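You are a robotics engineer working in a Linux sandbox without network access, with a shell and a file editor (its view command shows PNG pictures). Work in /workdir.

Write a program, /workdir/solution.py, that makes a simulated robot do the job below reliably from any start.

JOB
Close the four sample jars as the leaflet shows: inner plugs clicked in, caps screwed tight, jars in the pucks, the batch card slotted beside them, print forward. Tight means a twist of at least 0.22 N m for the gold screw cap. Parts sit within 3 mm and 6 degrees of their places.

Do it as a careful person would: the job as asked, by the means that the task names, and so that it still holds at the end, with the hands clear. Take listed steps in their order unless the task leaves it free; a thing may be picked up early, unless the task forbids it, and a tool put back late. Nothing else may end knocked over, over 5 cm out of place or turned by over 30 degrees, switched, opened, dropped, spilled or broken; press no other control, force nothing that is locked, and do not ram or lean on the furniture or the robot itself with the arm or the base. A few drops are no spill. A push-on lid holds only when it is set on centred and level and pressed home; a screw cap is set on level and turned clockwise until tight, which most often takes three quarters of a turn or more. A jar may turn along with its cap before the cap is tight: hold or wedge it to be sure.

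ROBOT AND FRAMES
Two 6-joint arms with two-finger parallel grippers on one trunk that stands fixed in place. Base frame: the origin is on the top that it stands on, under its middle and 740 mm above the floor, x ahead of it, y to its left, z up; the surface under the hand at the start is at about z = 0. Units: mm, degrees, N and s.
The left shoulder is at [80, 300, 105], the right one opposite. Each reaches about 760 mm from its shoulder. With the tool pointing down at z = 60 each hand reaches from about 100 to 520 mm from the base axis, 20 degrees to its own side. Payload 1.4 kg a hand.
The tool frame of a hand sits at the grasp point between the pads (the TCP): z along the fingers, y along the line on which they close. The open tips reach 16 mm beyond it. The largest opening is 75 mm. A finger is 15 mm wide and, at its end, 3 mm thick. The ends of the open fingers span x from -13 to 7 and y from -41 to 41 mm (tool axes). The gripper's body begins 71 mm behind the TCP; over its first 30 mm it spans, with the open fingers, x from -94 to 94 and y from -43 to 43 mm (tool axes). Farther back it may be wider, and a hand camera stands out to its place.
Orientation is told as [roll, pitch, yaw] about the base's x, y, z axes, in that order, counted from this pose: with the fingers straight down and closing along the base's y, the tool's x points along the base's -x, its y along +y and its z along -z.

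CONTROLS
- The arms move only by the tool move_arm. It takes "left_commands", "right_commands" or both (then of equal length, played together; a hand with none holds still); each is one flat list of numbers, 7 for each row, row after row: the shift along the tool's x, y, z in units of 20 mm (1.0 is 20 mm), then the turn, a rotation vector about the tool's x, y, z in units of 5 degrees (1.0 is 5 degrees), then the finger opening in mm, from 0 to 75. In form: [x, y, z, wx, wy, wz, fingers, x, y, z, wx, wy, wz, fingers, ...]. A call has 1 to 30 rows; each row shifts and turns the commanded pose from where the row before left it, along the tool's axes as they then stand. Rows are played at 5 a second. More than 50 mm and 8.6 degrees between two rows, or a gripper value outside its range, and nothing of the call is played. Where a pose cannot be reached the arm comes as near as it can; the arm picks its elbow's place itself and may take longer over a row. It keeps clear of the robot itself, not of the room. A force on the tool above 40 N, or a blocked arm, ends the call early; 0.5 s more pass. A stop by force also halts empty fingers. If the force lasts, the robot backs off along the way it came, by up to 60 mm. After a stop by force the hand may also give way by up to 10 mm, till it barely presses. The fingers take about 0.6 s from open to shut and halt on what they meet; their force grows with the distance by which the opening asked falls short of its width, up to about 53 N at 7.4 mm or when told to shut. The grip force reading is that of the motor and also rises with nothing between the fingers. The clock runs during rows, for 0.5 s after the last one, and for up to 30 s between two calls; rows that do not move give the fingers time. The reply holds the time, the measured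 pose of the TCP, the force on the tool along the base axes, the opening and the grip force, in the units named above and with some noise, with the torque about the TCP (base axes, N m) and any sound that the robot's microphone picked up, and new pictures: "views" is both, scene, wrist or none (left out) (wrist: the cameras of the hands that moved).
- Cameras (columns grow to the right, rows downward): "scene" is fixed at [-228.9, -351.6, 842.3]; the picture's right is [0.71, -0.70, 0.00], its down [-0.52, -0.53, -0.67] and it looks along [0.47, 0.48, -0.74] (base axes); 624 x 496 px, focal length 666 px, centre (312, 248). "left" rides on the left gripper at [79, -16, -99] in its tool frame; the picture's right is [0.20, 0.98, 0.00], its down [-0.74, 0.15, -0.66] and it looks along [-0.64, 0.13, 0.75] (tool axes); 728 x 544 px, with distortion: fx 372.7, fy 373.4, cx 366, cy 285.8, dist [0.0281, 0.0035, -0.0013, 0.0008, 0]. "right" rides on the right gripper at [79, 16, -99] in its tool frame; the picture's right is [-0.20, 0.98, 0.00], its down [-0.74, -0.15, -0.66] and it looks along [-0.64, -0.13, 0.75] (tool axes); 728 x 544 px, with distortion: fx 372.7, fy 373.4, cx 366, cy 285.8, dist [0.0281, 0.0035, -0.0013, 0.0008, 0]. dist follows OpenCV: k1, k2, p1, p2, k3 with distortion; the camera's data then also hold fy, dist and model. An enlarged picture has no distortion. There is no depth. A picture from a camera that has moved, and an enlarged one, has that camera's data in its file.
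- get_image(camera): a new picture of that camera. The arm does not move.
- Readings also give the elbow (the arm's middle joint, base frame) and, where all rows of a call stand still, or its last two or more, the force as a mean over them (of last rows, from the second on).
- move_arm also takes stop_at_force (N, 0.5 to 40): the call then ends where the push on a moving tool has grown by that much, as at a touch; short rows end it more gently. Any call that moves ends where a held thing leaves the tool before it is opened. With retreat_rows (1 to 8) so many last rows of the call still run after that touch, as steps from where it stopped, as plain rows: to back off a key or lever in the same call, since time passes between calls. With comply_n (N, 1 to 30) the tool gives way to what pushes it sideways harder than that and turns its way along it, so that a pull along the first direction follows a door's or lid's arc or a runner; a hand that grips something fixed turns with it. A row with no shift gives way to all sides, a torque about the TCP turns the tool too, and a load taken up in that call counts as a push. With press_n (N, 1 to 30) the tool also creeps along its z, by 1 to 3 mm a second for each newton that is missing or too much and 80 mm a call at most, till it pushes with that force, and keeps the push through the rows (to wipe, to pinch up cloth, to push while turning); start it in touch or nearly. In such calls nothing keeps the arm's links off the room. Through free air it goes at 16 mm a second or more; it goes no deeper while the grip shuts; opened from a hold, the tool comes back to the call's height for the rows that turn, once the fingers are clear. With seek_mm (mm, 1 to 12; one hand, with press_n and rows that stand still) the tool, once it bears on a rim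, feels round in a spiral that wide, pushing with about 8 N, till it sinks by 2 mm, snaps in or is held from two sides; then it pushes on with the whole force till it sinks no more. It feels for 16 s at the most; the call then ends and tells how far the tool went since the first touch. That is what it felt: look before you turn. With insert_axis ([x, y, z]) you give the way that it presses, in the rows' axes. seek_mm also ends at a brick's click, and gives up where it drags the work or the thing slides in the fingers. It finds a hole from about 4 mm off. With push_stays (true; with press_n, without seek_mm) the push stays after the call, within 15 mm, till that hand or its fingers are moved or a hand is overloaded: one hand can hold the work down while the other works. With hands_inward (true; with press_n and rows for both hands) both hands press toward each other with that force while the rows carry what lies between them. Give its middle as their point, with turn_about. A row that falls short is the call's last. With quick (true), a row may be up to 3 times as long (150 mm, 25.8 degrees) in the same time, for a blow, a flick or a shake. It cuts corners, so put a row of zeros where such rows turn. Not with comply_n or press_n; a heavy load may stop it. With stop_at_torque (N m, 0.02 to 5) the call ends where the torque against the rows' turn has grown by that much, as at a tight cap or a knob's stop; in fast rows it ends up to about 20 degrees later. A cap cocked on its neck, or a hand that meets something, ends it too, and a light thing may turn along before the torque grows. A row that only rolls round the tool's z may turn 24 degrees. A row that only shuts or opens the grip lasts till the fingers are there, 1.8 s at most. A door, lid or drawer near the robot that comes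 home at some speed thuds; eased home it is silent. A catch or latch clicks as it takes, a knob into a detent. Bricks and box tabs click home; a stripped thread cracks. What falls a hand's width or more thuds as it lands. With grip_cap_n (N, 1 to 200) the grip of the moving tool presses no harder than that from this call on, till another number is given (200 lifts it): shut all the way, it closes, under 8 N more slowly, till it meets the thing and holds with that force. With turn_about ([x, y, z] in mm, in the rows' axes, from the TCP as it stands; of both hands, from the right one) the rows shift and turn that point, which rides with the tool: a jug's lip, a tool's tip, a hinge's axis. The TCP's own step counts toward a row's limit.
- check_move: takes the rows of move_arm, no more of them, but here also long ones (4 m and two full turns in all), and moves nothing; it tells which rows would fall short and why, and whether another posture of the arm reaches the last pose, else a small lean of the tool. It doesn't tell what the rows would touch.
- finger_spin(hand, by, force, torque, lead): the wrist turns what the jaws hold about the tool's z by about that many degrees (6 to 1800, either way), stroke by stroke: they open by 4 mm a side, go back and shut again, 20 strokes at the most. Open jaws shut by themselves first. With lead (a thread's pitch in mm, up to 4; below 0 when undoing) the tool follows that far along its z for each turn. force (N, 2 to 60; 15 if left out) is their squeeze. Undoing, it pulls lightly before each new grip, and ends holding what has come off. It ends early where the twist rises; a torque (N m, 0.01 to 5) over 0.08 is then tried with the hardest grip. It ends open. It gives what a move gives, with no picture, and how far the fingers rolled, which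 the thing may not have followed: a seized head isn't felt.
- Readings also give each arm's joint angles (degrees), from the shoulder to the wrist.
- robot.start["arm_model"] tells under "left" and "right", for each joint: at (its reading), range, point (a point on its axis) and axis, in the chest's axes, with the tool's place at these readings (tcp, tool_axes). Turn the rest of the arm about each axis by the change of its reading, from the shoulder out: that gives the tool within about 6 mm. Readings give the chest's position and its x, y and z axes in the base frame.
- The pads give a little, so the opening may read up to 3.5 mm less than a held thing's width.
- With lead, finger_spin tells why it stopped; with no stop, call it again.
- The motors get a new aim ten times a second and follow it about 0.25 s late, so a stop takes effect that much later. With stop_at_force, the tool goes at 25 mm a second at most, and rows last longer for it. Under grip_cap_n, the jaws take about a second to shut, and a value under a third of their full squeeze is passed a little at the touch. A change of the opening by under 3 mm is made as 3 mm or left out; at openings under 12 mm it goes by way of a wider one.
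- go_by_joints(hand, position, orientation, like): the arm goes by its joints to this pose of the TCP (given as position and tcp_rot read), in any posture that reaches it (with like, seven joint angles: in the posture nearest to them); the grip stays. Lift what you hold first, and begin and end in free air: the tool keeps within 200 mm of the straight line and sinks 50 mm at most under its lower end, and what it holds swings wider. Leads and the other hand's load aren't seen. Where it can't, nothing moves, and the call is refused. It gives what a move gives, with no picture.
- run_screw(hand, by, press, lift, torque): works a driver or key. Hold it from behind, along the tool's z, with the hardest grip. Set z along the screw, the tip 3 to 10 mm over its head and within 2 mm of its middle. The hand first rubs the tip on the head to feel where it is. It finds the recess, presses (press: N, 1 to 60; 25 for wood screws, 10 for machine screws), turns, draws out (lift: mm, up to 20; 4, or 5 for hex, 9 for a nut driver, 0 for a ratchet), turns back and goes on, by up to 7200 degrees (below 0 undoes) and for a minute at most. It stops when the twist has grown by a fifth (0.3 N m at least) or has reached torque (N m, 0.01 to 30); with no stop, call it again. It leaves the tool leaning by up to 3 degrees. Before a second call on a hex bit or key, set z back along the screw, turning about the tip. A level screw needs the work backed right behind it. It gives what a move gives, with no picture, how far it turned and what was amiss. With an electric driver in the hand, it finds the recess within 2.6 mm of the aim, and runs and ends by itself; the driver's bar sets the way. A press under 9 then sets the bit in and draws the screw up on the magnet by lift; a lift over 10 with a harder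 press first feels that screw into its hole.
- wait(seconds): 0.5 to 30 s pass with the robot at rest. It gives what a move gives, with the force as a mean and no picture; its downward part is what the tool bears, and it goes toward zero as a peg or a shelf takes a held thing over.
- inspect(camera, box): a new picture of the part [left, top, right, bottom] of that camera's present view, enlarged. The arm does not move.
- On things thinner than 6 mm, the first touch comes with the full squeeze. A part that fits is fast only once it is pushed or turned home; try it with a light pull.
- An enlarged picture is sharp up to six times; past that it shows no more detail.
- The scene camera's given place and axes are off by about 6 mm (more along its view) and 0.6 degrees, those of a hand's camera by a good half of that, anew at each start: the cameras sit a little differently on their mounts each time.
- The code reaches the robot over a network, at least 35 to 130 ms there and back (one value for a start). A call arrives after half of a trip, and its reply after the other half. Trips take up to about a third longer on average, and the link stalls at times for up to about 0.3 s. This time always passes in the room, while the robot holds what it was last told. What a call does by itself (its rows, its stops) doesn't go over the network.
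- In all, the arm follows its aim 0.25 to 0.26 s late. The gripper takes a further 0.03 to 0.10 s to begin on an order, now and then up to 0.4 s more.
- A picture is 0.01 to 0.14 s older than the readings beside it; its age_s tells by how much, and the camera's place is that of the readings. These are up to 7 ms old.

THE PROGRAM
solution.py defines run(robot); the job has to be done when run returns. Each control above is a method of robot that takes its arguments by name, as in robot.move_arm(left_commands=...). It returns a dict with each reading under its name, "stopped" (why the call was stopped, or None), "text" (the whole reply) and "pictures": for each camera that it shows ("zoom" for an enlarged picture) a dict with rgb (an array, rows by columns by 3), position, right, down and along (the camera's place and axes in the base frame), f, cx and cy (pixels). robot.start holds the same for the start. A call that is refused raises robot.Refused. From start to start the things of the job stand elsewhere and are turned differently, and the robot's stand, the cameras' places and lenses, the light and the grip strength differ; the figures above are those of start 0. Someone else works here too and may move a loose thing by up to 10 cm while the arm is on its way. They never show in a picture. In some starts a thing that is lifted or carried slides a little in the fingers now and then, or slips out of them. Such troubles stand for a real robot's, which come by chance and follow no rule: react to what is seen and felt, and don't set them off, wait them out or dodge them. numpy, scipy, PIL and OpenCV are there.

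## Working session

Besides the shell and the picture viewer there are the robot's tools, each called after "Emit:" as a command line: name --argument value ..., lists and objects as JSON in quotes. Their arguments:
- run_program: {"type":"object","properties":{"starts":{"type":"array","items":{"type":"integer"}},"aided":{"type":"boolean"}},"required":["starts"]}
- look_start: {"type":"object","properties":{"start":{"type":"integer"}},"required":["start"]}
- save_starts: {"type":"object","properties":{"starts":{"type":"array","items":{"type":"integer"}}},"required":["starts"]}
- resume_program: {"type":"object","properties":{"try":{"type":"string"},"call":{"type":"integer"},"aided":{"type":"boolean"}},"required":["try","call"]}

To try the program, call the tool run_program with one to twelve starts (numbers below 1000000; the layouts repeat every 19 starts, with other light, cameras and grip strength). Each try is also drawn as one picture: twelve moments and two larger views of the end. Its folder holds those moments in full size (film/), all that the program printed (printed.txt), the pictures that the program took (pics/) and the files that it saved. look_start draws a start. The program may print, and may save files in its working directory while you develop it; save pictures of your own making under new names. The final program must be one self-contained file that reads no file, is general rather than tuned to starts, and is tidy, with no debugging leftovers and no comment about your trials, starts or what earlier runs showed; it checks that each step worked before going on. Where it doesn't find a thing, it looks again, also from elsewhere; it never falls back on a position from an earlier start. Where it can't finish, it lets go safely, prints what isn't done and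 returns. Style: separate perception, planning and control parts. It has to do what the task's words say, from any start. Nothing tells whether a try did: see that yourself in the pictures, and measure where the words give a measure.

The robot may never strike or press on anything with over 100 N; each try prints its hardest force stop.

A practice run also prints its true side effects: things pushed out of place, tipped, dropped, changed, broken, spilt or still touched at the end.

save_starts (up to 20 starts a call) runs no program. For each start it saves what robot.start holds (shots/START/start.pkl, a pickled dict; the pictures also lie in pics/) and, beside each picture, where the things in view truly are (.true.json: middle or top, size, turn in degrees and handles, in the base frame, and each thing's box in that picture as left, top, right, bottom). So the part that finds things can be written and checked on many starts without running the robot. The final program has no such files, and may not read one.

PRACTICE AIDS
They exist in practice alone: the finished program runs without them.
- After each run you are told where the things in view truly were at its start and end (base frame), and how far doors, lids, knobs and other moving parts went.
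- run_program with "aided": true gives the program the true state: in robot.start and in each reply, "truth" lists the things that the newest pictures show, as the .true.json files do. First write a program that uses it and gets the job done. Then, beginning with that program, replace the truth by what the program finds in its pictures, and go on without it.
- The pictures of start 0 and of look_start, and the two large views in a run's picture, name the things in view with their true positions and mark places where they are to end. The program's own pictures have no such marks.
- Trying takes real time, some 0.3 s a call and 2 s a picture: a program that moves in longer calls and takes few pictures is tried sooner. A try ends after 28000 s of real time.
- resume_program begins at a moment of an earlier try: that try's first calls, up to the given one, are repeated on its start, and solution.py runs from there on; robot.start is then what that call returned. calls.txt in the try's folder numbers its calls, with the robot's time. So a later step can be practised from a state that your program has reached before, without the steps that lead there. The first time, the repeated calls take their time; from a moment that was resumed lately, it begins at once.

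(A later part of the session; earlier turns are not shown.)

```bash
cd /workdir; cat src/40_calibration.py src/50_scene.py
```

```text
# ---------------------------------------------- where a hand and its camera truly are

class Calibration:
    """Kalman filter for the difference between an arm's readings and its true pose.

    The state holds the joints' zero errors, their sag under the arm's weight, their
    play, and small twists of the arm's base and of the hand on the wrist.
    """

    ZERO, SAG, PLAY, BASE, HAND = slice(0, 6), slice(6, 9), slice(9, 15), slice(15, 21), slice(21, 27)
    PLAY_DEGREES = np.array([0.12, 0.08, 0.08, 0.15, 0.15, 0.15])

    def __init__(self, kinematics):
        self.kinematics = kinematics
        self.state = np.zeros(27)
        self.state[self.SAG] = 0.35, 0.35, 0.15
        self.covariance = spread(0.5, 0.5, 0.6, 3, 2, 2.5, 0.3, 0.3, 0.3, *self.PLAY_DEGREES,
                                 25, 25, 2.5, 0.3, 0.3, 2.5, 0.6, 0.6, 0.6, 0.4, 0.4, 0.4)
        self.angles = kinematics.zero.copy()

    def _joint_errors(self, angles, state):
        tool, points, axes = self.kinematics.chain(angles)
        masses = ((points[3], 1.0), ((points[5] + tool[:3, 3]) / 2, 1.0))
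        errors = state[self.ZERO] + state[self.PLAY]
        for joint in (1, 2, 3):
            moment = sum(np.cross(at - points[joint], -mass * UP) @ axes[joint] for at, mass in masses)
            errors[joint] += state[self.SAG][joint - 1] * moment / (700.0, 500.0, 150.0)[joint - 1]
        return errors

    def _base(self, state):
        base = pose(self.kinematics.base)
        return base @ twist_pose(state[self.BASE]) @ inverse(base)

    def true_pose(self, reading, state=None):
        state = self.state if state is None else state
        angles = self.kinematics.solve(reading)[0]
        tool = self.kinematics.chain(angles + self._joint_errors(angles, state))[0]
        return self._base(state) @ tool @ twist_pose(state[self.HAND])

    def reading_for(self, tool):
        """The pose that the arm has to read for the hand to be truly at `tool`."""
        reading = tool
        for _ in range(3):
            reading = reading @ inverse(self.true_pose(reading)) @ tool
        return reading

    def posture_for(self, tool):
        """Roughly the joint angles that put the hand truly at `tool`, and their margin."""
        unbent = inverse(self._base(self.state)) @ tool @ twist_pose(-self.state[self.HAND])
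        return self.kinematics.solve(unbent, self.state[self.ZERO])

    def _sensitivity(self, reading):
        here = self.true_pose(reading)
        return np.array([twist_between(here, self.true_pose(reading, self.state + 0.01 * unit)) / 0.01
                         for unit in np.eye(len(self.state))]).T

    def uncertainty(self, reading, place):
        """Covariance of where the hand's camera will see a place, as a twist in that place's axes."""
        sensitivity = twist_transfer(inverse(place) @ self.true_pose(reading)) @ self._sensitivity(reading)
        return sensitivity @ self.covariance @ sensitivity.T

    def moved_to(self, reading):
        """A joint that has turned may lie anywhere in its play again."""
        angles = self.kinematics.solve(reading)[0]
        kept = np.ones(len(self.state))
        kept[self.PLAY] = np.exp(-np.abs(angles - self.angles) / 12.0 - 0.02)
        self.angles = angles
        self.state *= kept
        self.covariance *= np.outer(kept, kept)
        self.covariance[self.PLAY, self.PLAY] += np.diag((1 - kept[self.PLAY] ** 2) * self.PLAY_DEGREES ** 2)

    def learn(self, reading, place, in_tool, information, least_error):
        """Take in that a known place was seen at a pose in the tool's frame.

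        `information` is that of the fit and `least_error` the covariance of what a fit
        cannot tell, both in the place's axes.
        """
        information = information - information @ np.linalg.solve(information + np.linalg.inv(least_error), information)
        transfer = twist_transfer(inverse(in_tool))
        information = transfer.T @ information @ transfer
        prior, weight = self.state.copy(), np.linalg.inv(self.covariance)
        for _ in range(3):
            sensitivity = self._sensitivity(reading)
            miss = twist_between(self.true_pose(reading), place @ inverse(in_tool))
            self.covariance = np.linalg.inv(weight + sensitivity.T @ information @ sensitivity)
            self.state = self.state + self.covariance @ (sensitivity.T @ information @ miss + weight @ (prior - self.state))


class HandView(View):
    """A picture of a hand's camera, placed in the world by that arm's calibration."""

    def __init__(self, picture, calibration, reading, tool_in_camera, width):
        super().__init__(picture)
        self.calibration, self.reading, self.tool_in_camera = calibration, reading, tool_in_camera
        self.hidden = hand_mask(self, tool_in_camera, width)
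        self._place_camera()

    def _place_camera(self):
        self.tool = self.calibration.true_pose(self.reading)
        self.pose = self.tool @ inverse(self.tool_in_camera)

    def in_tool(self, fit):
        return inverse(self.tool_in_camera) @ fit.in_camera

    def measure(self, outline_for, place, slack, focus=(0, 0, 0)):
        """Fit a thing that stands about `slack` (deviations of a twist) from a place."""
        deviations = np.sqrt(np.diag(self.calibration.uncertainty(self.reading, place @ pose(focus))))
        spans = np.clip(3 * np.hypot(deviations[:3], slack[:3]), 2.0, 24.0)
        covariance = 4 * self.calibration.uncertainty(self.reading, place) + spread(*slack)
        fitter, guess = EdgeFitter(self, outline_for), inverse(self.pose) @ place
        return fitter.refine(guess, covariance, fitter.search(guess, spans, spans.max() / 8))

    def measure_held(self, outline_for, in_tool, slack):
        """Fit a thing that the fingers hold: at a pose in the tool's frame, or slid by about `slack`."""
        fitter, guess, spans = EdgeFitter(self, outline_for), self.tool_in_camera @ in_tool, 2.5 * np.array(slack[:3])
        unmoved = fitter.refine(guess, spread(*slack) / 9.0, reaches=(3.0, 2.0, 2.0, 1.5))
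        slid = fitter.refine(guess, spread(*slack), fitter.search(guess, spans, spans.max() / 8))
        return slid if slid.count > 1.08 * unmoved.count else unmoved

    def trust(self, fit, place, least_error, focus=(0, 0, 0)):
        """Correct the arm's calibration, given that the fitted thing truly stands at a place."""
        focus = pose(focus)
        transfer = twist_transfer(focus)
        self.calibration.learn(self.reading, place @ focus, self.in_tool(fit) @ focus,
                               transfer.T @ fit.information @ transfer, spread(*least_error))
        self._place_camera()


# ------------------------------------------------------------ what is where

# What a fit cannot tell of a thing's pose. A loose thing may stand anywhere, but stands upright.
RACK_ERROR = (0.15, 0.15, 0.25, 0.1, 0.1, 0.05)
STANDING_ERROR = (1e3, 1e3, 0.6, 0.8, 0.8, 1e3)
CARD_ERROR = (1e3, 1e3, 0.8, 2.0, 1e3, 1e3)


def cylinders_around(kind, part):
    """Upright cylinders (x, y, radius, top) that hold a part."""
    if kind is CARD:
        return [(*apply(part, [0, y, 0])[:2], 5.0, part[2, 3] + CARD_HEIGHT) for y in range(-27, 28, 6)]
    points = apply(part, rim_points(kind))
    middle = points[:, :2].mean(0)
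    return [(*middle, np.linalg.norm(points[:, :2] - middle, axis=1).max(), points[:, 2].max())]


def cylinders_under(kind, part):
    """The same for what a part is laid out on: the card's stand, a plug's pedestal and its corner of the board."""
    if kind is CARD:
        return [(*apply(part, [0, y, 0])[:2], 25.0, STAND_HEIGHT) for y in (-24, 0, 24)]
    if part[2, 3] == PEDESTAL_HEIGHT:
        return [(*part[:2, 3], 19.0, PEDESTAL_HEIGHT), (*part[:2, 3], 47.0, BOARD_HEIGHT)]
    return []


class Scene:
    """The rack, what has been put into it, and the loose things around it."""

    def __init__(self):
        self.rack = None
        self.things = []
        self.seated = []        # (kind, index of its place in the rack)
        self.emptied = []       # cylinders around the stands that parts were taken from

    def of_kind(self, kind):
        return [thing for thing in self.things if thing.kind is kind]

    def unaccounted(self, kind):
        return kind.count - len(self.of_kind(kind)) - sum(each is kind for each, _ in self.seated)

    def seat(self, kind, index):
        """Where a part belongs; the card's print then faces the rack's front."""
        return self.rack @ pose((SLOT if kind is CARD else PUCKS[index]) + kind.seat * UP)

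    def on_rack(self, point, border=0.0):
        x, y, _ = apply(inverse(self.rack), point)
        return abs(x) < RACK_HALF_WIDTH + border and RACK_ENDS[0] - border < y < RACK_ENDS[1] + border

    def obstacles(self, but=None):
        """Upright cylinders (x, y, radius, top) around everything, except what stands at one place."""
        groups = [(thing.position, cylinders_around(thing.kind, thing.pose) + cylinders_under(thing.kind, thing.pose))
                  for thing in self.things]
        groups += [(self.seat(*each)[:3, 3], cylinders_around(each[0], raised(self.seat(*each), 2.0))) for each in self.seated]
        groups += [(cylinder[:2], [cylinder]) for cylinder in self.emptied]
        if self.rack is not None:
            groups += [(centre, [(*centre[:2], 44.0, PUCK_TOP)]) for centre in apply(self.rack, PUCKS)]
            block = apply(self.rack, [SLOT + [0, y, 0] for y in range(-28, 29, 14)])
            groups.append((block[2], [(x, y, 10.0, SLOT_TOP) for x, y, _ in block]))
        kept = [cylinder for centre, group in groups if but is None or gap(centre, but) > 20.0 for cylinder in group]
        return np.array(kept).reshape(-1, 4)

    # ---- the rack as the landmark of both hands

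    def acquire(self, view):
        """Search the whole picture for the rack; its first sighting fixes the world's frame."""
        fit = find_rack(view)
        if fit and self.rack is None:
            seen = view.pose @ fit.in_camera
            upright = turn_vector(levelled(seen, 0.0)[:3, :3] @ seen[:3, :3].T)
            self.rack = levelled(turned_about(seen, view.tool[:3, 3], upright), 0.0)
        if fit:
            view.trust(fit, self.rack, RACK_ERROR)
        return fit is not None

    def locate(self, view, in_the_way=()):
        """Correct an arm's calibration by the part of the rack that its camera sees."""
        cylinders = [(*PUCKS[index][:2], CAP_RADIUS + 1, PUCK_FLOOR + 1, kind.seat + kind.height + 2)
                     for kind, index in self.seated if kind is not CARD]
        for thing in [*self.things, *in_the_way]:
            part = inverse(self.rack) @ thing.pose
            cylinders += [(x, y, radius + 2, part[2, 3] - 2, top + 2) for x, y, radius, top in cylinders_around(thing.kind, part)]
        middle = apply(inverse(self.rack), view.tool[:3, 3])
        focus = min(PUCKS + [SLOT], key=lambda place: gap(place, middle)) + PUCK_TOP * UP
        fit = view.measure(lambda eye: rack_outline(eye, cylinders), self.rack, (0.5, 0.5, 0.5, 0.2, 0.2, 0.2), focus)
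        if fit.good(0.6, 70) or fit.good(0.7, 35):
            view.trust(fit, self.rack, RACK_ERROR, focus)

    # ---- loose things

    def take_in(self, view):
        """Note the standing things that a picture shows."""
        seen = [thing for kind in KINDS for thing in find_standing_parts(view, kind)]
        self.things = distinct(self.things + [thing for thing in seen if not self.on_rack(thing.position)])

    def strangers(self, view, kind):
        """The parts of a kind in a picture that are not known yet, however and wherever they lie."""
        seen = [] if kind is CARD else find_fallen_parts(view, kind)
        seen += [thing for thing in distinct(find_standing_parts(view, kind))
                 if all(gap(thing.middle, other.middle) > 20.0 for other in seen)
                 and (kind is CARD or not self.on_rack(thing.position))]
        known = self.of_kind(kind) + [Thing(kind, self.seat(*each), 1.0) for each in self.seated if each[0] is kind]
        return [thing for thing in seen if all(gap(thing.middle, other.middle) > 14.0 for other in known)]

    def add(self, thing):
        """Note a part that has turned up; it may have fallen into a place where it belongs."""
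        for index in range(thing.kind.count):
            if (thing.kind, index) not in self.seated and self.lies_well(thing.pose, thing.kind, index):
                self.seated.append((thing.kind, index))
                return
        self.things.append(thing)

    def confirm_fallen(self, view, thing):
        """Measure anew how a fallen part lies; tells whether the picture shows it well."""
        fit = view.measure(thing.kind.outline, thing.pose, (3, 3, 3, 4, 4, 0.01))
        part = view.pose @ fit.in_camera
        shown = fit.good(thing.kind.least_support - 0.05, 50) and shows_a_face(view, part)
        if shown:
            thing.pose = as_standing(thing.kind, part)
        return shown

    def confirm(self, view, thing):
        """Measure a thing from close by; tells whether it is still about where it was."""
        card = thing.kind is CARD
        fit = view.measure(thing.kind.outline, thing.pose, (3, 3, 0.3, 0.2, 1.5, 4) if card else (3, 3, 0.3, 0.2, 0.2, 0.01))
        height = thing.position[2]
        if not fit.good(thing.kind.least_support - 0.1, 30) or abs((view.pose @ fit.in_camera)[2, 3] - height) > 6.0:
            return False
        view.trust(fit, levelled(view.pose @ fit.in_camera, height), CARD_ERROR if card else STANDING_ERROR)
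        thing.pose = levelled(view.pose @ fit.in_camera, height)
        return True

    def measure_seated(self, view, kind, index):
        """The pose of the part that lies at or about a place in the rack, or None if none shows there."""
        yaw = 2.0 if kind is CARD else 0.01
        snug, loose = (view.measure(kind.outline, self.seat(kind, index), (*[shift] * 3, tilt, tilt, yaw))
                       for shift, tilt in ((0.8, 1.0), (3.0, 6.0)))
        fit = loose if loose.count > 1.08 * snug.count else snug
        return view.pose @ fit.in_camera if fit.good(kind.least_support - 0.1, 30) else None

    def lies_well(self, part, kind, index):
        """Whether a measured part is level and down at its place, as far as a picture can tell."""
        seat, (aside, above, tilt) = self.seat(kind, index), kind.seen_within
        return gap(part[:3, 3], seat[:3, 3]) < aside and part[2, 3] < seat[2, 3] + above and tilt_of(part) < tilt

    def take_away(self, thing):
        self.things.remove(thing)
        self.emptied += cylinders_under(thing.kind, thing.pose)
```

```bash
cd /workdir; cat src/60_planning.py
```

```text
# =============================================================================
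# Planning: where a hand can be, how it gets there, and which hand does what
# =============================================================================

WIDEST = 75.0
TRAVEL_HEIGHT = 125.0       # of an empty hand
CARRY_HEIGHT = 55.0         # of a carried part's underside
HOVER = 6.0                 # between a part and what it is about to meet
CARD_HOVER = 55.0           # over a grip on the card, where the open fingers are clear of it
LEAST_MARGIN = 3.0          # degrees that the joints keep from their limits
TIP_CORNERS = np.array([[6.0, 0.0, 17.0], [-10.0, 0.0, 17.0]])
BODY_BEGINS = -55.0         # along the tool's z
LEANS = (12, 5, 19, 26, -2, 33, -10, -20, -30, 40)

# Bearing toward the other arm, distance from the arm's foot, height, further turn of the hand, lean.
LOOKOUTS = [(20, 250, 230, 0, 22), (55, 250, 230, 0, 22), (80, 200, 170, 0, 8), (45, 190, 150, 0, 1),
            (0, 190, 150, 70, 1), (-30, 190, 150, 70, 1), (-35, 220, 190, 0, 11), (-15, 250, 230, 0, 22),
            (-20, 190, 150, -70, 1), (-75, 190, 150, 70, 1)]
RESTING = (-45, 200, 170, 0, 10)


def lookout_pose(arm, lookout, aside=0.0):
    inward = -np.sign(arm.foot[1])
    angle, distance, height, further, lean = lookout
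    tool = pose(arm.foot + distance * direction(inward * (angle + aside)) + height * UP,
                hand_rotation(inward * (angle + aside + further), lean))
    return eased(arm, tool)


def viewpoint(arm, target, standoff, further=0.0, least_lean=0.0):
    """A reachable pose from which the fingers point at a target, which their camera then sees freely."""
    heading = bearing(target - arm.foot) + further
    for lean in np.arange(least_lean, 70.0, 2.0):
        rotation = hand_rotation(heading, lean)
        tool = pose(target - standoff * rotation[:, 2], rotation)
        tool = raised(tool, max(0.0, TRAVEL_HEIGHT - tool[2, 3]))
        if arm.margin(tool) > 2 * LEAST_MARGIN:
            return tool
    return None


def rack_viewpoints(arm, scene):
    """Poses from which to search for the rack, the likeliest first."""
    tools = []
    if scene.rack is not None:
        pucks = sorted(apply(scene.rack, PUCKS), key=lambda puck: gap(puck, arm.foot))
        tools += [viewpoint(arm, puck, standoff, least_lean=20.0) for standoff in (210, 160) for puck in pucks[:2]]
    tools += [lookout_pose(arm, lookout, aside) for aside in (0, -15, 15) for lookout in LOOKOUTS[:2]]
    return [tool for tool in tools if tool is not None]


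def leaned_into_reach(arm, tool, axis=None, pivot=None):
    """The pose with the fingertips swung outward by as little as brings it into reach, and that angle."""
    across = np.cross(direction(bearing(tool[:3, 3] - arm.foot)), UP)
    axis = across if axis is None else axis * np.sign(axis @ across)
    for angle in np.arange(0.0, 40.0, 1.5):
        leaned = turned_about(tool, tool[:3, 3] if pivot is None else pivot, angle * axis)
        if arm.margin(leaned) > LEAST_MARGIN:
            return leaned, angle
    return tool, math.inf


def hand_points(opening):
    """Points on the outside of the fingers, the gripper's body and its camera, in the tool's frame."""
    fingers = []
    for z in np.linspace(FINGER_TIP, BODY_BEGINS, 9):
        front = np.interp(-z, [-FINGER_TIP, -BODY_BEGINS], [-11.0, -93.0])
        thickness = np.interp(-z, [-FINGER_TIP, 12.0, -BODY_BEGINS], [3.5, 9.0, 29.0])
        fingers += itertools.product((7.0, front / 2, front), (-opening / 2 - thickness, opening / 2 + thickness), [z])
        fingers += itertools.product([front], (-opening / 2, opening / 2), [z])
    body = itertools.product(np.linspace(-93.0, 10.0, 5), (-43, -21, 0, 21, 43), [BODY_BEGINS])
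    camera = itertools.product((76, 104), (-30, 0, 30), (-86, -120))
    return np.array([*fingers, *body, *camera])


def clearance(points, cylinders):
    """The least distance of points from upright cylinders (x, y, radius, top)."""
    beside = np.linalg.norm(points[:, None, :2] - cylinders[:, :2], axis=2) - cylinders[:, 2]
    return np.maximum(beside, points[:, None, 2] - cylinders[:, 3]).min(initial=math.inf)


def room_from_own_arm(arm, tool):
    """Roughly how far the hand keeps from its own foot and upper arm; the robot has the last word on this."""
    reading, joints, _ = arm.kinematics.chain(arm.calibration.posture_for(tool)[0])
    balls = np.array([[80, -16 * np.sign(arm.foot[1]), -146, 70],
                      [0, -37, 0, 55], [0, 37, 0, 55], [-10, -44, -61, 70], [-10, 44, -61, 70]])
    centres = apply(reading, balls[:, :3])
    from_foot = distances_to_segment(centres, arm.foot, arm.foot + joints[1, 2] * UP) - 8.0
    return (np.minimum(from_foot, distances_to_segment(centres, joints[1], joints[2])) - balls[:, 3]).min()


def eased(arm, tool):
    """A pose in free air, leaned and shifted outward by as little as brings it into reach and off the own arm."""
    outward = direction(bearing(tool[:3, 3] - arm.foot))
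    for shift in np.arange(0.0, 49.0, 8.0):
        result = leaned_into_reach(arm, shifted(tool, shift * outward))[0]
        if room_from_own_arm(arm, result) > 6.0:
            break
    return result


def room_for(arm, tool, points, obstacles):
    """How far the hand keeps from obstacles, the trunk and the other arm, and its body from the table."""
    placed = apply(tool, points)
    columns = [[0.0, 0.0, 60.0, math.inf], [arm.foot[0], -arm.foot[1], 140.0, math.inf]]
    return min(clearance(placed, np.r_[obstacles, columns]), placed[points[:, 2] <= BODY_BEGINS, 2].min() - 3.0)


def route(arm, scene, goal):
    """Poses that lead straight up, across by the joints at a height that clears everything, and down."""
    points, lowest = hand_points(WIDEST), TRAVEL_HEIGHT
    if arm.load:
        points = np.r_[points, apply(arm.load.in_tool, rim_points(arm.load.kind))]
        lowest = CARRY_HEIGHT + goal[2, 3] - lowest_point(arm.load.kind, goal @ arm.load.in_tool)
    ends, obstacles = (arm.tool, goal), scene.obstacles()

    def lifted(tool, height):
        return eased(arm, raised(tool, height - tool[2, 3])) if height > tool[2, 3] + 1 else tool
    for height in np.arange(lowest, lowest + 91.0, 15.0):
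        first, last = (arm.kinematics.solve(lifted(end, height))[0] for end in ends)
        count = max(1, math.ceil(np.abs((last - first) / [3.5, 3.5, 4.5, 7, 7, 7]).max()))
        across = [arm.kinematics.chain(angles)[0] for angles in np.linspace(first, last, count + 1)]
        across = [raised(tool, max(0.0, height - tool[2, 3])) for tool in across]
        if all(clearance(apply(tool, points), obstacles) > 11.0 for tool in across):
            break
    up, down = ([lifted(end, z) for z in np.arange(end[2, 3] + 25.0, height - 10.0, 25.0)] for end in ends)
    return up + [eased(arm, tool) for tool in across] + down[::-1] + [goal]


def grip_in_part(kind, lean):
    """The tool's pose in the frame of an upright part, with the part's axis through the pads."""
    rotation = hand_rotation(0.0, lean)
    lowest = min((rotation @ corner)[2] for corner in TIP_CORNERS)
    return pose([-(rotation @ [-1.0, 0, 12.0])[0], 0.0, kind.tips_at - lowest], rotation)


def fingertip_on(point, rotation):
    """The tool's pose in which the tip of the shut fingers touches a point."""
    return pose(point - rotation @ TIP_CORNERS[0], rotation)


def spun(part, angle):
    """A part turned anticlockwise about its own axis."""
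    return part @ pose(rotation=turn([0, 0, angle]))


def best_first(ways, most=None):
    return sorted(ways, key=lambda way: -way.merit)[:most]


@dataclass
class Stance:
    """A hand at a part: the part's pose, turned to suit the hand, and the tool's pose in the part's frame."""
    merit: float
    part: np.ndarray
    grip: np.ndarray

    def tool(self, height=0.0, clockwise=0.0):
        return raised(spun(self.part, -clockwise), height) @ self.grip


def suitability(arm, stance, opening, hover, obstacles, stroke=0.0, least_margin=LEAST_MARGIN):
    """How much reach and room a stance leaves for coming down and for a clockwise stroke; None if too little."""
    tools = [stance.tool(0.0, angle) for angle in np.linspace(0.0, stroke, 1 + math.ceil(stroke / 30.0))]
    margin = min(arm.margin(tool) for tool in [stance.tool(hover), *tools])
    if margin <= least_margin:
        return None
    points = hand_points(opening)
    room = min(room_for(arm, tool, points, obstacles) for tool in tools)
    from_own_arm = min(room_from_own_arm(arm, tool) for tool in tools) - 5.0
    if room <= 1.0 or from_own_arm <= -12.0:
        return None
    return min(room, from_own_arm, 10.0) + 0.5 * min(margin, 8.0)


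def stances_at(arm, scene, part, grip, opening, hover, stroke=0.0, least_margin=LEAST_MARGIN):
    """The headings that suit a hand at a round part, the best first."""
    outward = bearing(part[:3, 3] - arm.foot) - bearing(part[:3, 0]) + stroke / 2
    if max(arm.margin(spun(part, outward + further) @ grip) for further in (-70, 0, 70)) < -20.0:
        return []
    stances, obstacles = [], scene.obstacles(but=part[:3, 3])
    for further in range(-90, 91, 15):
        stance = Stance(0.0, spun(part, outward + further), grip)
        merit = suitability(arm, stance, opening, hover, obstacles, stroke, least_margin)
        if merit is not None:
            stances.append(Stance(merit - 0.03 * abs(further), stance.part, grip))
    return best_first(stances)


def finger_hover(kind):
    """How far over its grip the open hand is clear of a part."""
    return kind.height - kind.tips_at + HOVER


@dataclass
class Transfer:
    """One hand taking a thing to a place; with no place, to wherever it can be stood up."""
    merit: float
    arm: object
    thing: Thing
    stance: Stance
    place: np.ndarray

    def is_like(self, other):
        distance, angle = distance_and_angle(self.stance.tool(), other.stance.tool())
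        return self.arm is other.arm and distance < 15.0 and angle < 6.0


def direct_transfers(arm, scene, kind, things, place):
    """The ways in which one arm can take one of some round things to a place."""
    transfers = []
    stroke = kind.first_turn if scene.on_rack(place[:3, 3]) else 0.0
    for lean in LEANS:
        grip = grip_in_part(kind, lean)
        for target in stances_at(arm, scene, place, grip, kind.grip_opening, kind.entry + 2 * HOVER, stroke)[:1]:
            for thing in things:
                effort = 0.08 * abs(lean - LEANS[0]) + stretch(arm, thing.position, place[:3, 3]) / 3e4
                for source in stances_at(arm, scene, thing.pose, grip, kind.grip_opening, finger_hover(kind))[:3]:
                    transfers.append(Transfer((source.merit + target.merit) / 2 - effort, arm, thing, source, place))
    return transfers


def releases(kind, in_tool):
    """Stances over the origin for letting go of a held part, so that it comes to rest as near upright as may be."""
    points, stances = hand_points(kind.grip_opening), []
    for lean in range(-69, 70, 3):
        tool = pose(rotation=hand_rotation(0.0, lean))
        part, body = tool @ in_tool, apply(tool, points[points[:, 2] <= BODY_BEGINS])
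        table = min(lowest_point(kind, part), apply(tool, TIP_CORNERS)[:, 2].min(), body[:, 2].min() - 7.0)
        drop, tilt = lowest_point(kind, part) - table, tilt_of(part)
        rests_at = 0.0 if tilt < kind.falls_upright else 90.0
        if drop < kind.may_drop and (rests_at == 0.0 or (kind is not PLUG and abs(tilt - 90.0) < 15.0)):
            merit = -rests_at - 0.3 * abs(tilt - rests_at) - 0.5 * drop - 0.08 * abs(lean - LEANS[0])
            stances.append(Stance(merit, np.eye(4), shifted(tool, -part[:3, 3] * [1, 1, 0] - table * UP)))
    return best_first(stances)


def righting_transfers(arm, scene, thing):
    """The grips across a fallen part's level diameter from which the hand can turn it toward upright."""
    kind, axis = thing.kind, thing.pose[:3, 2]
    girth = apply(thing.pose, kind.girth_at * UP)
    tips = max(girth[2] - 5.0, lowest_point(kind, thing.pose) - 0.5)
    headings = range(0, 360, 20) if math.hypot(*axis[:2]) < 0.05 else (bearing(axis), bearing(-axis))
    obstacles, transfers = scene.obstacles(but=thing.position) - [0.0, 0.0, 4.0, 4.0], []
    for lean in range(-48, 49, 6):
        for heading in headings:
            upright = pose([girth[0], girth[1], tips - kind.tips_at], turn([0, 0, heading]))
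            stance = Stance(0.0, upright, grip_in_part(kind, lean))
            merit = suitability(arm, stance, kind.grip_opening, 2 * kind.radius, obstacles)
            for release in [] if merit is None else releases(kind, inverse(stance.tool()) @ thing.pose)[:1]:
                transfers.append(Transfer(merit + release.merit - stretch(arm, girth) / 3e4, arm, thing, stance, None))
    return transfers


def free_spots(scene, kind, cost, but=None):
    """Places on the bare table in front of the rack with room all round, the cheapest first."""
    obstacles = scene.obstacles(but)
    spots = [np.array([x, y, 0.0]) for x in range(170, 400, 20) for y in range(-400, 620, 20)]
    spots = [spot for spot in spots if clearance(spot[None], obstacles) > kind.radius + 30.0
             and not scene.on_rack(spot, kind.radius + 15.0)]
    return [pose(spot) for spot in sorted(spots, key=cost)]


def stretch(arm, *points):
    """A measure of how far points lie from where an arm works with ease."""
    return sum((gap(point, arm.foot) - 250.0) ** 2 for point in points)


def round_transfers(arms, scene, kind, place):
    """Ways to get a thing of a kind to a place, the best first.

    Before them come those that stand a fallen one up, after them those to a spot on the way there.
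    """
    things = [thing for thing in scene.of_kind(kind) if thing.stands]
    for thing in scene.of_kind(kind):
        if not thing.stands:
            yield from best_first([way for arm in arms for way in righting_transfers(arm, scene, thing)], 6)
    yield from best_first([way for arm in arms for way in direct_transfers(arm, scene, kind, things, place)], 8)
    taker = min(arms, key=lambda arm: gap(place[:3, 3], arm.foot))
    for arm, thing in sorted(itertools.product(arms, things), key=lambda pair: gap(pair[0].foot, pair[1].position)):
        spots = free_spots(scene, kind, lambda spot: 2 * stretch(arm, spot) + stretch(taker, spot))
        for spot in spots[:24:6]:
            yield from best_first(direct_transfers(arm, scene, kind, [thing], spot), 12)


def card_lean(arm, stance, height, about_underside=False):
    """The pose at a height over a stance at the card, leaning out of the card's plane as reach needs, and that lean."""
    pivot = raised(stance.part, height)[:3, 3] if about_underside else None
    return leaned_into_reach(arm, stance.tool(height), stance.part[:3, 1], pivot)


def card_path(arm, stance, heights, about_underside=False):
    return [card_lean(arm, stance, height, about_underside)[0] for height in heights]


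def between_pads(card_in_tool):
    """The card's pose in the tool's frame once the pads have drawn it flat between them."""
    normal = card_in_tool[:3, 0]
    flat = turned_about(card_in_tool, np.zeros(3), np.degrees(np.cross(normal, [0, np.sign(normal[1]), 0])))
    flat[1, 3] = 0.0
    return flat


def card_transfers(arms, scene, kind, slot):
    """The grips on the card's faces with which one hand reaches both its stand and the slot, the best first."""
    ways, card = [], scene.of_kind(kind)[0]
    around_card, around_slot = scene.obstacles(but=card.position), scene.obstacles(but=slot[:3, 3])
    for arm, heading, lean in itertools.product(arms, (90, -90), range(-20, 61, 10)):
        for along, higher in ((0, 0), (-12, 0), (12, 0), (0, 15)):
            grip = pose([0, along, higher], turn([0, 0, heading])) @ grip_in_part(CARD, lean)
            source, target = Stance(0.0, card.pose, grip), Stance(0.0, slot, grip)
            taken, pick_lean = card_lean(arm, source, 0.0)
            hover_lean = card_lean(arm, source, CARD_HOVER)[1] if pick_lean < 14.0 else math.inf
            slot_lean = card_lean(arm, target, CARD.entry + HOVER, True)[1] if hover_lean < 24.0 else math.inf
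            if slot_lean < 10.0:
                room = min(room_for(arm, taken, hand_points(CARD.grip_opening), around_card),
                           room_for(arm, target.tool(), hand_points(16.0), around_slot))
                effort = pick_lean + 0.2 * hover_lean + 2 * slot_lean + 0.05 * (abs(lean - 10) + abs(along) + higher)
                margin = min(arm.margin(source.tool(CARD_HOVER)), arm.margin(target.tool(CARD.entry + HOVER)))
                merit = min(room, 10.0) + 0.3 * np.clip(margin, 0.0, 8.0) - effort
                ways += [Transfer(merit, arm, card, source, slot)] * bool(room > 2.0)
    return best_first(ways, 24)
```

```bash
cd /workdir; cat src/70_arm.py
```

```text
# =============================================================================
# Control: one arm
# =============================================================================

class Trouble(Exception):
    """A step did not work out; the message says what was seen or felt."""


class Link:
    """The robot's controls, and the newest readings that came back from them."""

    def __init__(self, robot):
        self.robot, self.latest = robot, robot.start
        self.sounds = []

    def call(self, control, **arguments):
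        try:
            reply = getattr(self.robot, control)(**arguments)
        except self.robot.Refused as refusal:
            raise Trouble(f"{control} was refused: {refusal}") from refusal
        if "left_position" in reply:
            self.latest = reply
        self.sounds += [line for line in reply["text"].splitlines() if line.startswith("heard")]
        return reply

    def heard(self, *sounds):
        """Whether one of these sounds was heard since this was last asked."""
        lines, self.sounds = self.sounds, []
        return any(sound in line for sound in sounds for line in lines)


def rows_through(start, waypoints, opening, stride, swing):
    """Rows of move_arm that lead from one pose through others, in straight lines."""
    rows = []
    for target in waypoints:
        twist = twist_between(start, target)
        count = max(1, math.ceil(np.linalg.norm(twist[:3]) / stride), math.ceil(np.linalg.norm(twist[3:]) / swing))
        for k in range(count):
            shift = turn(twist[3:] * k / count).T @ twist[:3] / count
            rows.append([*(shift / 20.0), *(twist[3:] / count / 5.0), opening])
        start = target
    return rows


@dataclass
class Load:
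    """What a hand holds, its pose in the tool's frame, and where it was taken from."""
    kind: Kind
    in_tool: np.ndarray
    origin: np.ndarray


class Arm:
    """Moves one hand to true poses, and takes its camera's pictures."""

    MOST_ROWS = 30
    MOST_NUDGE = 14.0
    STIFFNESS = np.array([80.0, 80.0, 80.0, 10.0, 10.0, 10.0])      # N m per radian

    def __init__(self, link, side):
        self.link, self.side = link, side
        self.kinematics = Kinematics(link.latest, side)
        self.calibration = Calibration(self.kinematics)
        self.foot = self.kinematics.base
        self.aim = self.reading
        self.opening = WIDEST
        self.load = None
        self.lost = None        # the kind of part that has just slipped out
        self.parked = False
        self.tool_in_camera = inverse(View(link.latest["pictures"][side]).told_pose) @ self.reading

    # ---- readings

    def value(self, name):
        return self.link.latest[f"{self.side}_{name}"]

    @property
    def reading(self):
        angles = Rotation.from_euler("xyz", self.value("tcp_rot"), degrees=True)
        return pose(self.value("position"), angles.as_matrix() @ FINGERS_DOWN)

    @property
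    def tool(self):
        return self.calibration.true_pose(self.reading)

    @property
    def width(self):
        return self.value("width")

    @property
    def held(self):
        """The pose of the part in the fingers."""
        return self.tool @ self.load.in_tool

    def stands_proud_of(self, place):
        """Whether the part in the fingers is not yet down at a place."""
        return self.held[2, 3] > place[2, 3] + self.load.kind.proud

    def twist_about(self, point):
        """The torque that resists a clockwise turn about the upright through a point (N m)."""
        lever = (self.tool[:3, 3] - point) / 1000.0
        return (self.value("ft_torque") + np.cross(lever, self.value("force")))[2]

    # ---- what the arm can do

    def margin(self, tool):
        """Degrees that the joints keep from their limits with the hand at a true pose."""
        return self.calibration.posture_for(tool)[1]

    def could_follow(self, tools):
        """Ask the robot whether the hand can pass through these poses without meeting the robot itself."""
        tools = tools[::-math.ceil(len(tools) / 20)][:0:-1] + tools[-3:]
        rows = rows_through(self.aim, [self.calibration.reading_for(tool) for tool in tools], self.opening, 1e3, 180.0)
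        return "fall short" not in self._send("check_move", rows)["text"]

    def loaded(self, reading, force, torque=(0, 0, 0)):
        """The command under which the soft joints, held at a reading, exert a force and torque."""
        angles = self.kinematics.solve(reading)[0]
        tool, points, axes = self.kinematics.chain(angles)
        moments = ((np.cross(tool[:3, 3] - points, force) / 1000.0 + torque) * axes).sum(1)
        return self.kinematics.chain(angles + np.degrees(moments / self.STIFFNESS))[0]

    # ---- moves

    def _send(self, control, rows, **options):
        return self.link.call(control, **{f"{self.side}_commands": [float(n) for row in rows for n in row]}, **options)

    def _play(self, waypoints, stride=40.0, rest=0, **options):
        """Command the readings to pass through these poses; raises Trouble if they do not get through."""
        rows = rows_through(self.aim, waypoints, self.opening, stride, 8.0) + [[0] * 6 + [self.opening]] * rest
        for first in range(0, len(rows), self.MOST_ROWS):
            reply = self._send("move_arm", rows[first:first + self.MOST_ROWS], **options)
            self.calibration.moved_to(self.reading)
            stopped = reply["stopped"] or ("could not reach a pose" if "as far as the arm can" in reply["text"] else "")
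            if self.load and ("left the tool" in stopped or self.width < self.load.kind.grip_width / 4):
                self.lost, self.load = self.load.kind, None
                stopped = f"lost the {self.lost.name}"
            if stopped:
                self.aim = self.reading
                raise Trouble(f"the {self.side} arm {stopped}")
        self.aim = waypoints[-1] if waypoints else self.aim

    def move(self, *tools, **options):
        """Straight lines through true poses."""
        self._play([self.calibration.reading_for(tool) for tool in tools], **options)

    def push(self, tools, force, **options):
        """Pass through true poses while exerting a force."""
        self._play([self.loaded(self.calibration.reading_for(tool), force) for tool in tools], **options)

    def settle(self, tool, within=0.9, shaking=False):
        """In free air, nudge the aim until friction leaves the hand at a true pose, and go on from there.

        A move of the fingers shakes the joints loose; with `shaking`, that is allowed for.
        """
        target, first_aim = self.calibration.reading_for(tool), self.aim
        for change in (-4.0, 4.0) * 3:
            if shaking:
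                self.set_fingers(self.opening + change)
            if max(distance_and_angle(self.reading, target)) < within:
                break
            nudged = self.aim @ twist_pose(0.55 * twist_between(self.reading, target))
            if distance_and_angle(first_aim, nudged)[0] > self.MOST_NUDGE:
                self._play([first_aim])
                self.aim = self.reading
                raise Trouble(f"something is in the way of the {self.side} hand")
            self._play([nudged])
        self.aim = target

    def set_fingers(self, opening, force=None):
        self.opening = opening
        self._play([], rest=2, **({"grip_cap_n": force} if force else {}))

    # ---- the hand's camera

    def look(self):
        picture = self.link.call("get_image", camera=self.side)["pictures"][self.side]
        return HandView(picture, self.calibration, self.reading, self.tool_in_camera, self.width)

    def find_fingers(self, view):
        """Learn from a picture of the open fingers how the camera sits on the hand."""
        outline = fingers_outline(self.width)
        fitter = EdgeFitter(view, lambda eye: outline)
        firsts = [fitter.search(self.tool_in_camera, (span, span, span), span / 10) for span in (5.0, 10.0, 20.0)]
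        fits = [fitter.refine(self.tool_in_camera, spread(5, 5, 5, 0.3, 0.3, 0.3), first) for first in firsts]
        fit = max(fits, key=lambda each: each.count)
        if fit.good(0.6, 60):
            self.tool_in_camera = fit.in_camera
        return fit.good(0.6, 60)
```

```bash
cd /workdir; cat src/80_hands.py
```

```text
# =============================================================================
# Control: looking for things, picking them up and setting them down
# =============================================================================

class Hands:
    """The two arms, of which one works while the other is parked."""

    LOOK_HEIGHT = 75.0      # over a grip, for a first look at what is to be gripped

    def __init__(self, robot):
        self.link = Link(robot)
        self.arms = [Arm(self.link, side) for side in ("left", "right")]
        self.scene = Scene()
        self.tried = []         # transfers that were begun, so that a second try is made differently
        self.vain_searches = []

    def nearest(self, place):
        return min(self.arms, key=lambda arm: gap(place[:3, 3], arm.foot))

    def holding(self, kind):
        return next((arm for arm in self.arms if arm.load and arm.load.kind is kind), None)

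    # ---- free moves

    def park(self, arm):
        if not arm.parked:
            arm.move(*route(arm, self.scene, lookout_pose(arm, RESTING)))
            arm.parked = True

    def make_way_for(self, arm):
        for other in self.arms:
            if other is not arm:
                self.park(other)

    def can_go(self, arm, goal, *then):
        """Whether the robot lets the hand travel to a goal, and on through some poses."""
        self.make_way_for(arm)
        return arm.could_follow(route(arm, self.scene, goal) + list(then))

    def travel(self, arm, tool):
        self.make_way_for(arm)
        arm.parked = False
        arm.move(*route(arm, self.scene, tool), rest=1)
        if distance_and_angle(arm.tool, tool)[0] > 6.0:
            arm.settle(tool, within=3.0)

    def rise(self, arm, height, axis=None):
        """Straight up; where reach needs it the hand leans, about an axis if one is given."""
        heights = np.linspace(0.0, height, 4)[1:]
        arm.move(*(leaned_into_reach(arm, raised(arm.tool, z), axis)[0] for z in heights), stride=16.0, rest=1)

    # ---- looking

    def look(self, arm):
        """A picture by which the arm's calibration has been corrected, where it shows the rack."""
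        view = arm.look()
        self.scene.locate(view)
        return view

    def views_of(self, place, standoff, leans=(0.0,)):
        """Pictures of a place from one side after another, taken by the nearer hand."""
        arm = self.nearest(place)
        for lean, further in itertools.product(leans, (0.0, 55.0, -55.0)):
            tool = viewpoint(arm, place[:3, 3], standoff, further, lean)
            if tool is not None and self.can_go(arm, eased(arm, tool)):
                arm.opening = WIDEST
                self.travel(arm, eased(arm, tool))
                yield self.look(arm)

    def calibrate(self):
        """Each hand finds its own fingers and then the rack."""
        for arm in self.arms:
            fingers_found = arm.find_fingers(View(self.link.robot.start["pictures"][arm.side]))
            for tool in rack_viewpoints(arm, self.scene):
                self.travel(arm, tool)
                fingers_found = fingers_found or arm.find_fingers(arm.look())
                if fingers_found and self.scene.acquire(arm.look()):
                    break
            else:
                raise Trouble(f"the {arm.side} hand's camera did not find the {'rack' if fingers_found else 'fingers'}")

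    def views_of_table(self):
        """Pictures of the whole table, from one place after another."""
        for aside, arm, lookout in itertools.product((0.0, 17.0), self.arms, LOOKOUTS):
            tool = lookout_pose(arm, lookout, aside)
            if self.can_go(arm, tool):
                arm.opening = WIDEST
                self.travel(arm, tool)
                yield self.look(arm)

    def survey(self):
        """Look over the table until all parts have been seen."""
        for view in self.views_of_table():
            self.scene.take_in(view)
            if all(self.scene.unaccounted(kind) <= 0 for kind in KINDS):
                return

    def search(self, kind, views):
        """Go through pictures until no part of a kind is missing; one that lies oddly is looked at closely."""
        for view in views:
            for thing in self.scene.strangers(view, kind)[:self.scene.unaccounted(kind) + 1]:
                closer = self.views_of(thing.pose, 110.0, (24.0,) if 45.0 < tilt_of(thing.pose) < 135.0 else (0.0,))
                if thing.stands or any(self.scene.confirm_fallen(each, thing) for each in closer):
                    self.scene.add(thing)
                if self.scene.unaccounted(kind) <= 0:
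                    return

    def look_for(self, kind, place, *first_views):
        """Search round a place for a part that is missing."""
        if self.scene.unaccounted(kind) > 0:
            self.search(kind, itertools.chain(first_views, self.views_of(place, 170.0, (0.0, 24.0))))

    def find(self, kind):
        """Search the whole table for missing parts, and make sure that a loose one is known."""
        patience = 1 if self.scene.of_kind(kind) else 3
        if self.scene.unaccounted(kind) > 0 and self.vain_searches.count(kind) < patience:
            self.search(kind, self.views_of_table())
            self.vain_searches += [kind] * (self.scene.unaccounted(kind) > 0)
        if not self.scene.of_kind(kind):
            raise Trouble(f"no loose {kind.name} is to be seen")

    def sight(self, arm, thing):
        """Measure a thing under the hand; if it has been moved, look for it and raise Trouble."""
        view = self.look(arm)
        if not self.scene.confirm(view, thing):
            self.scene.things.remove(thing)
            self.look_for(thing.kind, thing.pose, view)
            raise Trouble(f"a {thing.kind.name} was no longer where it had been seen")

    # ---- picking up

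    def can_pick(self, transfer):
        """Whether the robot lets the hand get to a grip, and a little past it."""
        arm, stance = transfer.arm, transfer.stance
        over, down = eased(arm, stance.tool(self.LOOK_HEIGHT)), leaned_into_reach(arm, stance.tool())[0]
        return self.can_go(arm, over, down, shifted(down, -3.0 * direction(bearing(down[:3, 3] - arm.foot))))

    def lower_round(self, arm, tools, exactly=False):
        """Lower the open fingers round something, and check that they got down."""
        arm.move(*tools, stride=8.0)
        if arm.tool[2, 3] < tools[-1][2, 3] + 8.0:
            arm.settle(tools[-1], shaking=exactly)
        if arm.tool[2, 3] > tools[-1][2, 3] + 3.5:
            raise Trouble("the fingers met something on their way down")

    def shut_on(self, arm, kind, force):
        """Shut the fingers, and check that they stop at the width of a kind of part."""
        arm.set_fingers(0.0, force)
        width = arm.width
        if not max(kind.grip_width / 4, kind.grip_width - 4.5) < width < kind.grip_width + 1.5:
            arm.set_fingers(kind.grip_opening)
            raise Trouble(f"the fingers shut to {width:.1f} mm, which is no {kind.name}")

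    def take(self, arm, thing, part):
        self.shut_on(arm, thing.kind, thing.kind.grip_force)
        arm.load = Load(thing.kind, inverse(arm.tool) @ part, thing.pose)
        self.scene.take_away(thing)

    def pick_round(self, transfer):
        arm, thing, stance = transfer.arm, transfer.thing, transfer.stance
        hover, arm.opening = finger_hover(thing.kind), thing.kind.grip_opening
        self.travel(arm, eased(arm, stance.tool(self.LOOK_HEIGHT)))
        self.sight(arm, thing)
        stance.part[:3, 3] = thing.position
        arm.move(stance.tool(hover + 10.0), stance.tool(hover), stride=20.0)
        self.sight(arm, thing)
        stance.part[:3, 3] = thing.position
        arm.settle(stance.tool(hover), within=1.8)
        self.lower_round(arm, [stance.tool()], exactly=thing.kind is PLUG)
        self.take(arm, thing, stance.part)
        arm.move(stance.tool(hover), stride=10.0)

    def pick_fallen(self, transfer):
        arm, thing, stance = transfer.arm, transfer.thing, transfer.stance
        arm.opening = thing.kind.grip_opening
        hover = apply(thing.pose, rim_points(thing.kind))[:, 2].max() - stance.part[2, 3] - thing.kind.tips_at + HOVER
        self.travel(arm, stance.tool(hover + 10.0))
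        view, was_at = self.look(arm), thing.middle
        if shows_a_face(view, thing.pose) and self.scene.confirm_fallen(view, thing):
            stance.part[:3, 3] += thing.middle - was_at
        arm.move(stance.tool(hover), stride=20.0)
        arm.settle(stance.tool(hover))
        arm.move(stance.tool(-1.0), stride=6.0, rest=1)
        try:
            self.take(arm, thing, thing.pose)
        except Trouble:
            self.scene.things.remove(thing)
            arm.lost = thing.kind
            raise
        arm.move(stance.tool(hover), stride=8.0)

    def pick_card(self, transfer):
        arm, card, stance = transfer.arm, transfer.thing, transfer.stance
        arm.opening = CARD.grip_opening
        self.travel(arm, eased(arm, stance.tool(self.LOOK_HEIGHT)))
        self.sight(arm, card)
        stance.part = card.pose
        self.travel(arm, *card_path(arm, stance, [CARD_HOVER]))
        self.sight(arm, card)
        stance.part = card.pose
        arm.settle(*card_path(arm, stance, [CARD_HOVER]), within=1.8)
        self.lower_round(arm, card_path(arm, stance, [40.0, 25.0, 12.0, 0.0]))
        self.take(arm, card, card.pose)
        arm.load.in_tool = between_pads(arm.load.in_tool)
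        arm.move(*card_path(arm, stance, [6.0, 12.0, 20.0, 32.0]), stride=5.0)

    # ---- carrying and setting down

    def watch_load(self, arm):
        """Measure how the held part sits in the fingers, and the arm against the rack."""
        load, view = arm.load, arm.look()
        fit = view.measure_held(load.kind.held_outline, load.in_tool, load.kind.slides_by)
        if fit.good(0.5, 25):
            load.in_tool = view.in_tool(fit)
        self.scene.locate(view, [Thing(load.kind, view.tool @ load.in_tool, 1.0)])

    def hold_over(self, arm, place, height):
        """Bring the held part over a place, looking until the aim holds; returns the stance there."""
        def aim():
            stance = Stance(0.0, place, inverse(arm.load.in_tool))
            return card_path(arm, stance, [height], True)[0] if arm.load.kind is CARD else stance.tool(height)
        self.travel(arm, leaned_into_reach(arm, raised(aim(), 12.0))[0])
        self.watch_load(arm)
        for _ in range(4):
            aimed = arm.calibration.reading_for(aim())
            arm.move(aim(), stride=15.0, rest=1)
            self.watch_load(arm)
            if max(distance_and_angle(aimed, arm.calibration.reading_for(aim()))) < 1.5:
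                break
        return Stance(0.0, place, inverse(arm.load.in_tool))

    def lower_into(self, arm, place, over, *way_in):
        """Lower the held part from just over a place; tells whether it got there."""
        kind = arm.load.kind
        arm.move(over, stride=10.0)
        arm.settle(over)
        arm.move(*way_in, stride=4.0, rest=1)
        if kind is not PLUG and arm.stands_proud_of(place):
            self.wiggle_down(arm, place, way_in[-1])
        return not arm.stands_proud_of(place) and gap(arm.held[:3, 3], place[:3, 3]) < kind.play

    def wiggle_down(self, arm, place, tool):
        """Bear down on what has caught on a rim, and push it a little way to one side after another."""
        across, along = place[:3, 0], place[:3, 1]
        for side, force in itertools.product((-across, across, -along, along), (1.2, 2.2, 3.2)):
            if arm.stands_proud_of(place) and (arm.held[:3, 3] - place[:3, 3]) @ side < 2.5:
                arm.push([raised(tool, arm.tool[2, 3] - tool[2, 3] - 2.0)], force * side - 3.0 * UP, stride=6.0)
        arm.move(tool, stride=4.0, rest=1)

    def set_down_round(self, arm, place):
        """Set the held round part down at a place, still gripping it; returns the stance there."""
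        kind, grip = arm.load.kind, inverse(arm.load.in_tool)
        in_rack = self.scene.on_rack(place[:3, 3])
        entry, lowest, stroke = (kind.entry, kind.lowered_to, kind.first_turn) if in_rack else (4.0, -2.0, 0.0)
        stances = stances_at(arm, self.scene, place, grip, kind.grip_opening, entry + HOVER, stroke, least_margin=1.0)
        stance = next((each for each in stances if self.can_go(arm, each.tool(entry + HOVER), each.tool())), None)
        if stance is None:
            raise Trouble(f"the {arm.side} hand cannot set the {kind.name} down as it holds it")
        for _ in range(3):
            stance = self.hold_over(arm, stance.part, entry + HOVER)
            if self.lower_into(arm, place, stance.tool(entry + 3.5), stance.tool(lowest)):
                return stance
            arm.move(stance.tool(entry + HOVER), stride=10.0)
        raise Trouble(f"the {kind.name} did not go down into its place")

    def insert_card(self, arm, slot):
        for _ in range(3):
            stance = self.hold_over(arm, slot, CARD.entry + HOVER)
            if self.lower_into(arm, slot, *card_path(arm, stance, [CARD.entry + 3.5, 10.0, 5.0, CARD.lowered_to], True)):
                return
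            arm.move(raised(arm.tool, CARD.entry + HOVER + slot[2, 3] - arm.held[2, 3]), stride=6.0)
        raise Trouble("the card did not go into the slot")

    def let_go(self, arm):
        """Ease the grip, open the fingers and lift them clear of what they held."""
        kind, arm.load = arm.load.kind, None
        arm.set_fingers(arm.width + 3.5)
        arm.set_fingers(16.0 if kind is CARD else kind.grip_opening)
        self.rise(arm, max(45.0, finger_hover(kind) + 10.0), np.cross(arm.tool[:3, 1], UP) if kind is CARD else None)

    def put_on_table(self, arm, spot):
        stance = self.set_down_round(arm, spot)
        self.scene.things.append(Thing(arm.load.kind, stance.part, 0.5))
        self.let_go(arm)

    def put_aside(self, arm):
        """Free a hand: the card goes back into its stand, another part onto the bare table, turned toward upright."""
        kind = arm.load.kind
        if kind is CARD:
            stand = arm.load.origin
            self.insert_card(arm, stand)
            self.scene.things.append(Thing(CARD, stand, 0.5))
            self.let_go(arm)
            return
        spots = free_spots(self.scene, kind, lambda spot: stretch(arm, spot) + 10.0 * gap(spot, arm.tool[:3, 3]))
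        for release, spot in itertools.product(releases(kind, arm.load.in_tool)[:6], spots[:90:3]):
            for stance in stances_at(arm, self.scene, spot, release.grip, kind.grip_opening, 2 * HOVER)[:1]:
                if self.can_go(arm, stance.tool(2 * HOVER), stance.tool()):
                    self.travel(arm, stance.tool(2 * HOVER))
                    arm.settle(stance.tool(2 * HOVER), within=1.8)
                    arm.move(stance.tool(-1.0), stride=4.0, rest=1)
                    self.let_go(arm)
                    self.look_for(kind, spot)
                    return
        raise Trouble(f"there is no room to put the {kind.name} down")

    def fetch(self, kind, place):
        """Pick up a thing of a kind with a hand that can take it to a place; returns that arm."""
        for _ in range(6):
            if self.holding(kind):
                return self.holding(kind)
            self.find(kind)
            transfers = (card_transfers if kind is CARD else round_transfers)(self.arms, self.scene, kind, place)
            untried = (each for each in transfers if not any(map(each.is_like, self.tried)))
            transfer = next(filter(self.can_pick, untried), None)
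            if transfer is None:
                self.scene.things, self.tried = [thing for thing in self.scene.things if thing.kind is not kind], []
                raise Trouble(f"no hand gets at a {kind.name}")
            self.tried.append(transfer)
            if transfer.place is None:
                self.pick_fallen(transfer)
                self.put_aside(transfer.arm)
            else:
                (self.pick_card if kind is CARD else self.pick_round)(transfer)
                if transfer.place is not place:
                    self.put_on_table(transfer.arm, transfer.place)
        raise Trouble(f"no hand gets a {kind.name} to its place")

    # ---- after trouble

    def recover(self):
        """Put down what a hand still holds, lift the hands clear, and look for what they have lost."""
        for arm in self.arms:
            if arm.load and arm.load.kind is not CARD:
                self.put_aside(arm)
            elif not arm.load and not arm.parked:
                arm.set_fingers(max(arm.opening, min(WIDEST, arm.width + 12.0)))
                self.rise(arm, max(10.0, TRAVEL_HEIGHT - arm.tool[2, 3]))
            if arm.lost:
                kind, arm.lost = arm.lost, None
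                self.look_for(kind, levelled(arm.tool, 0.0))
```

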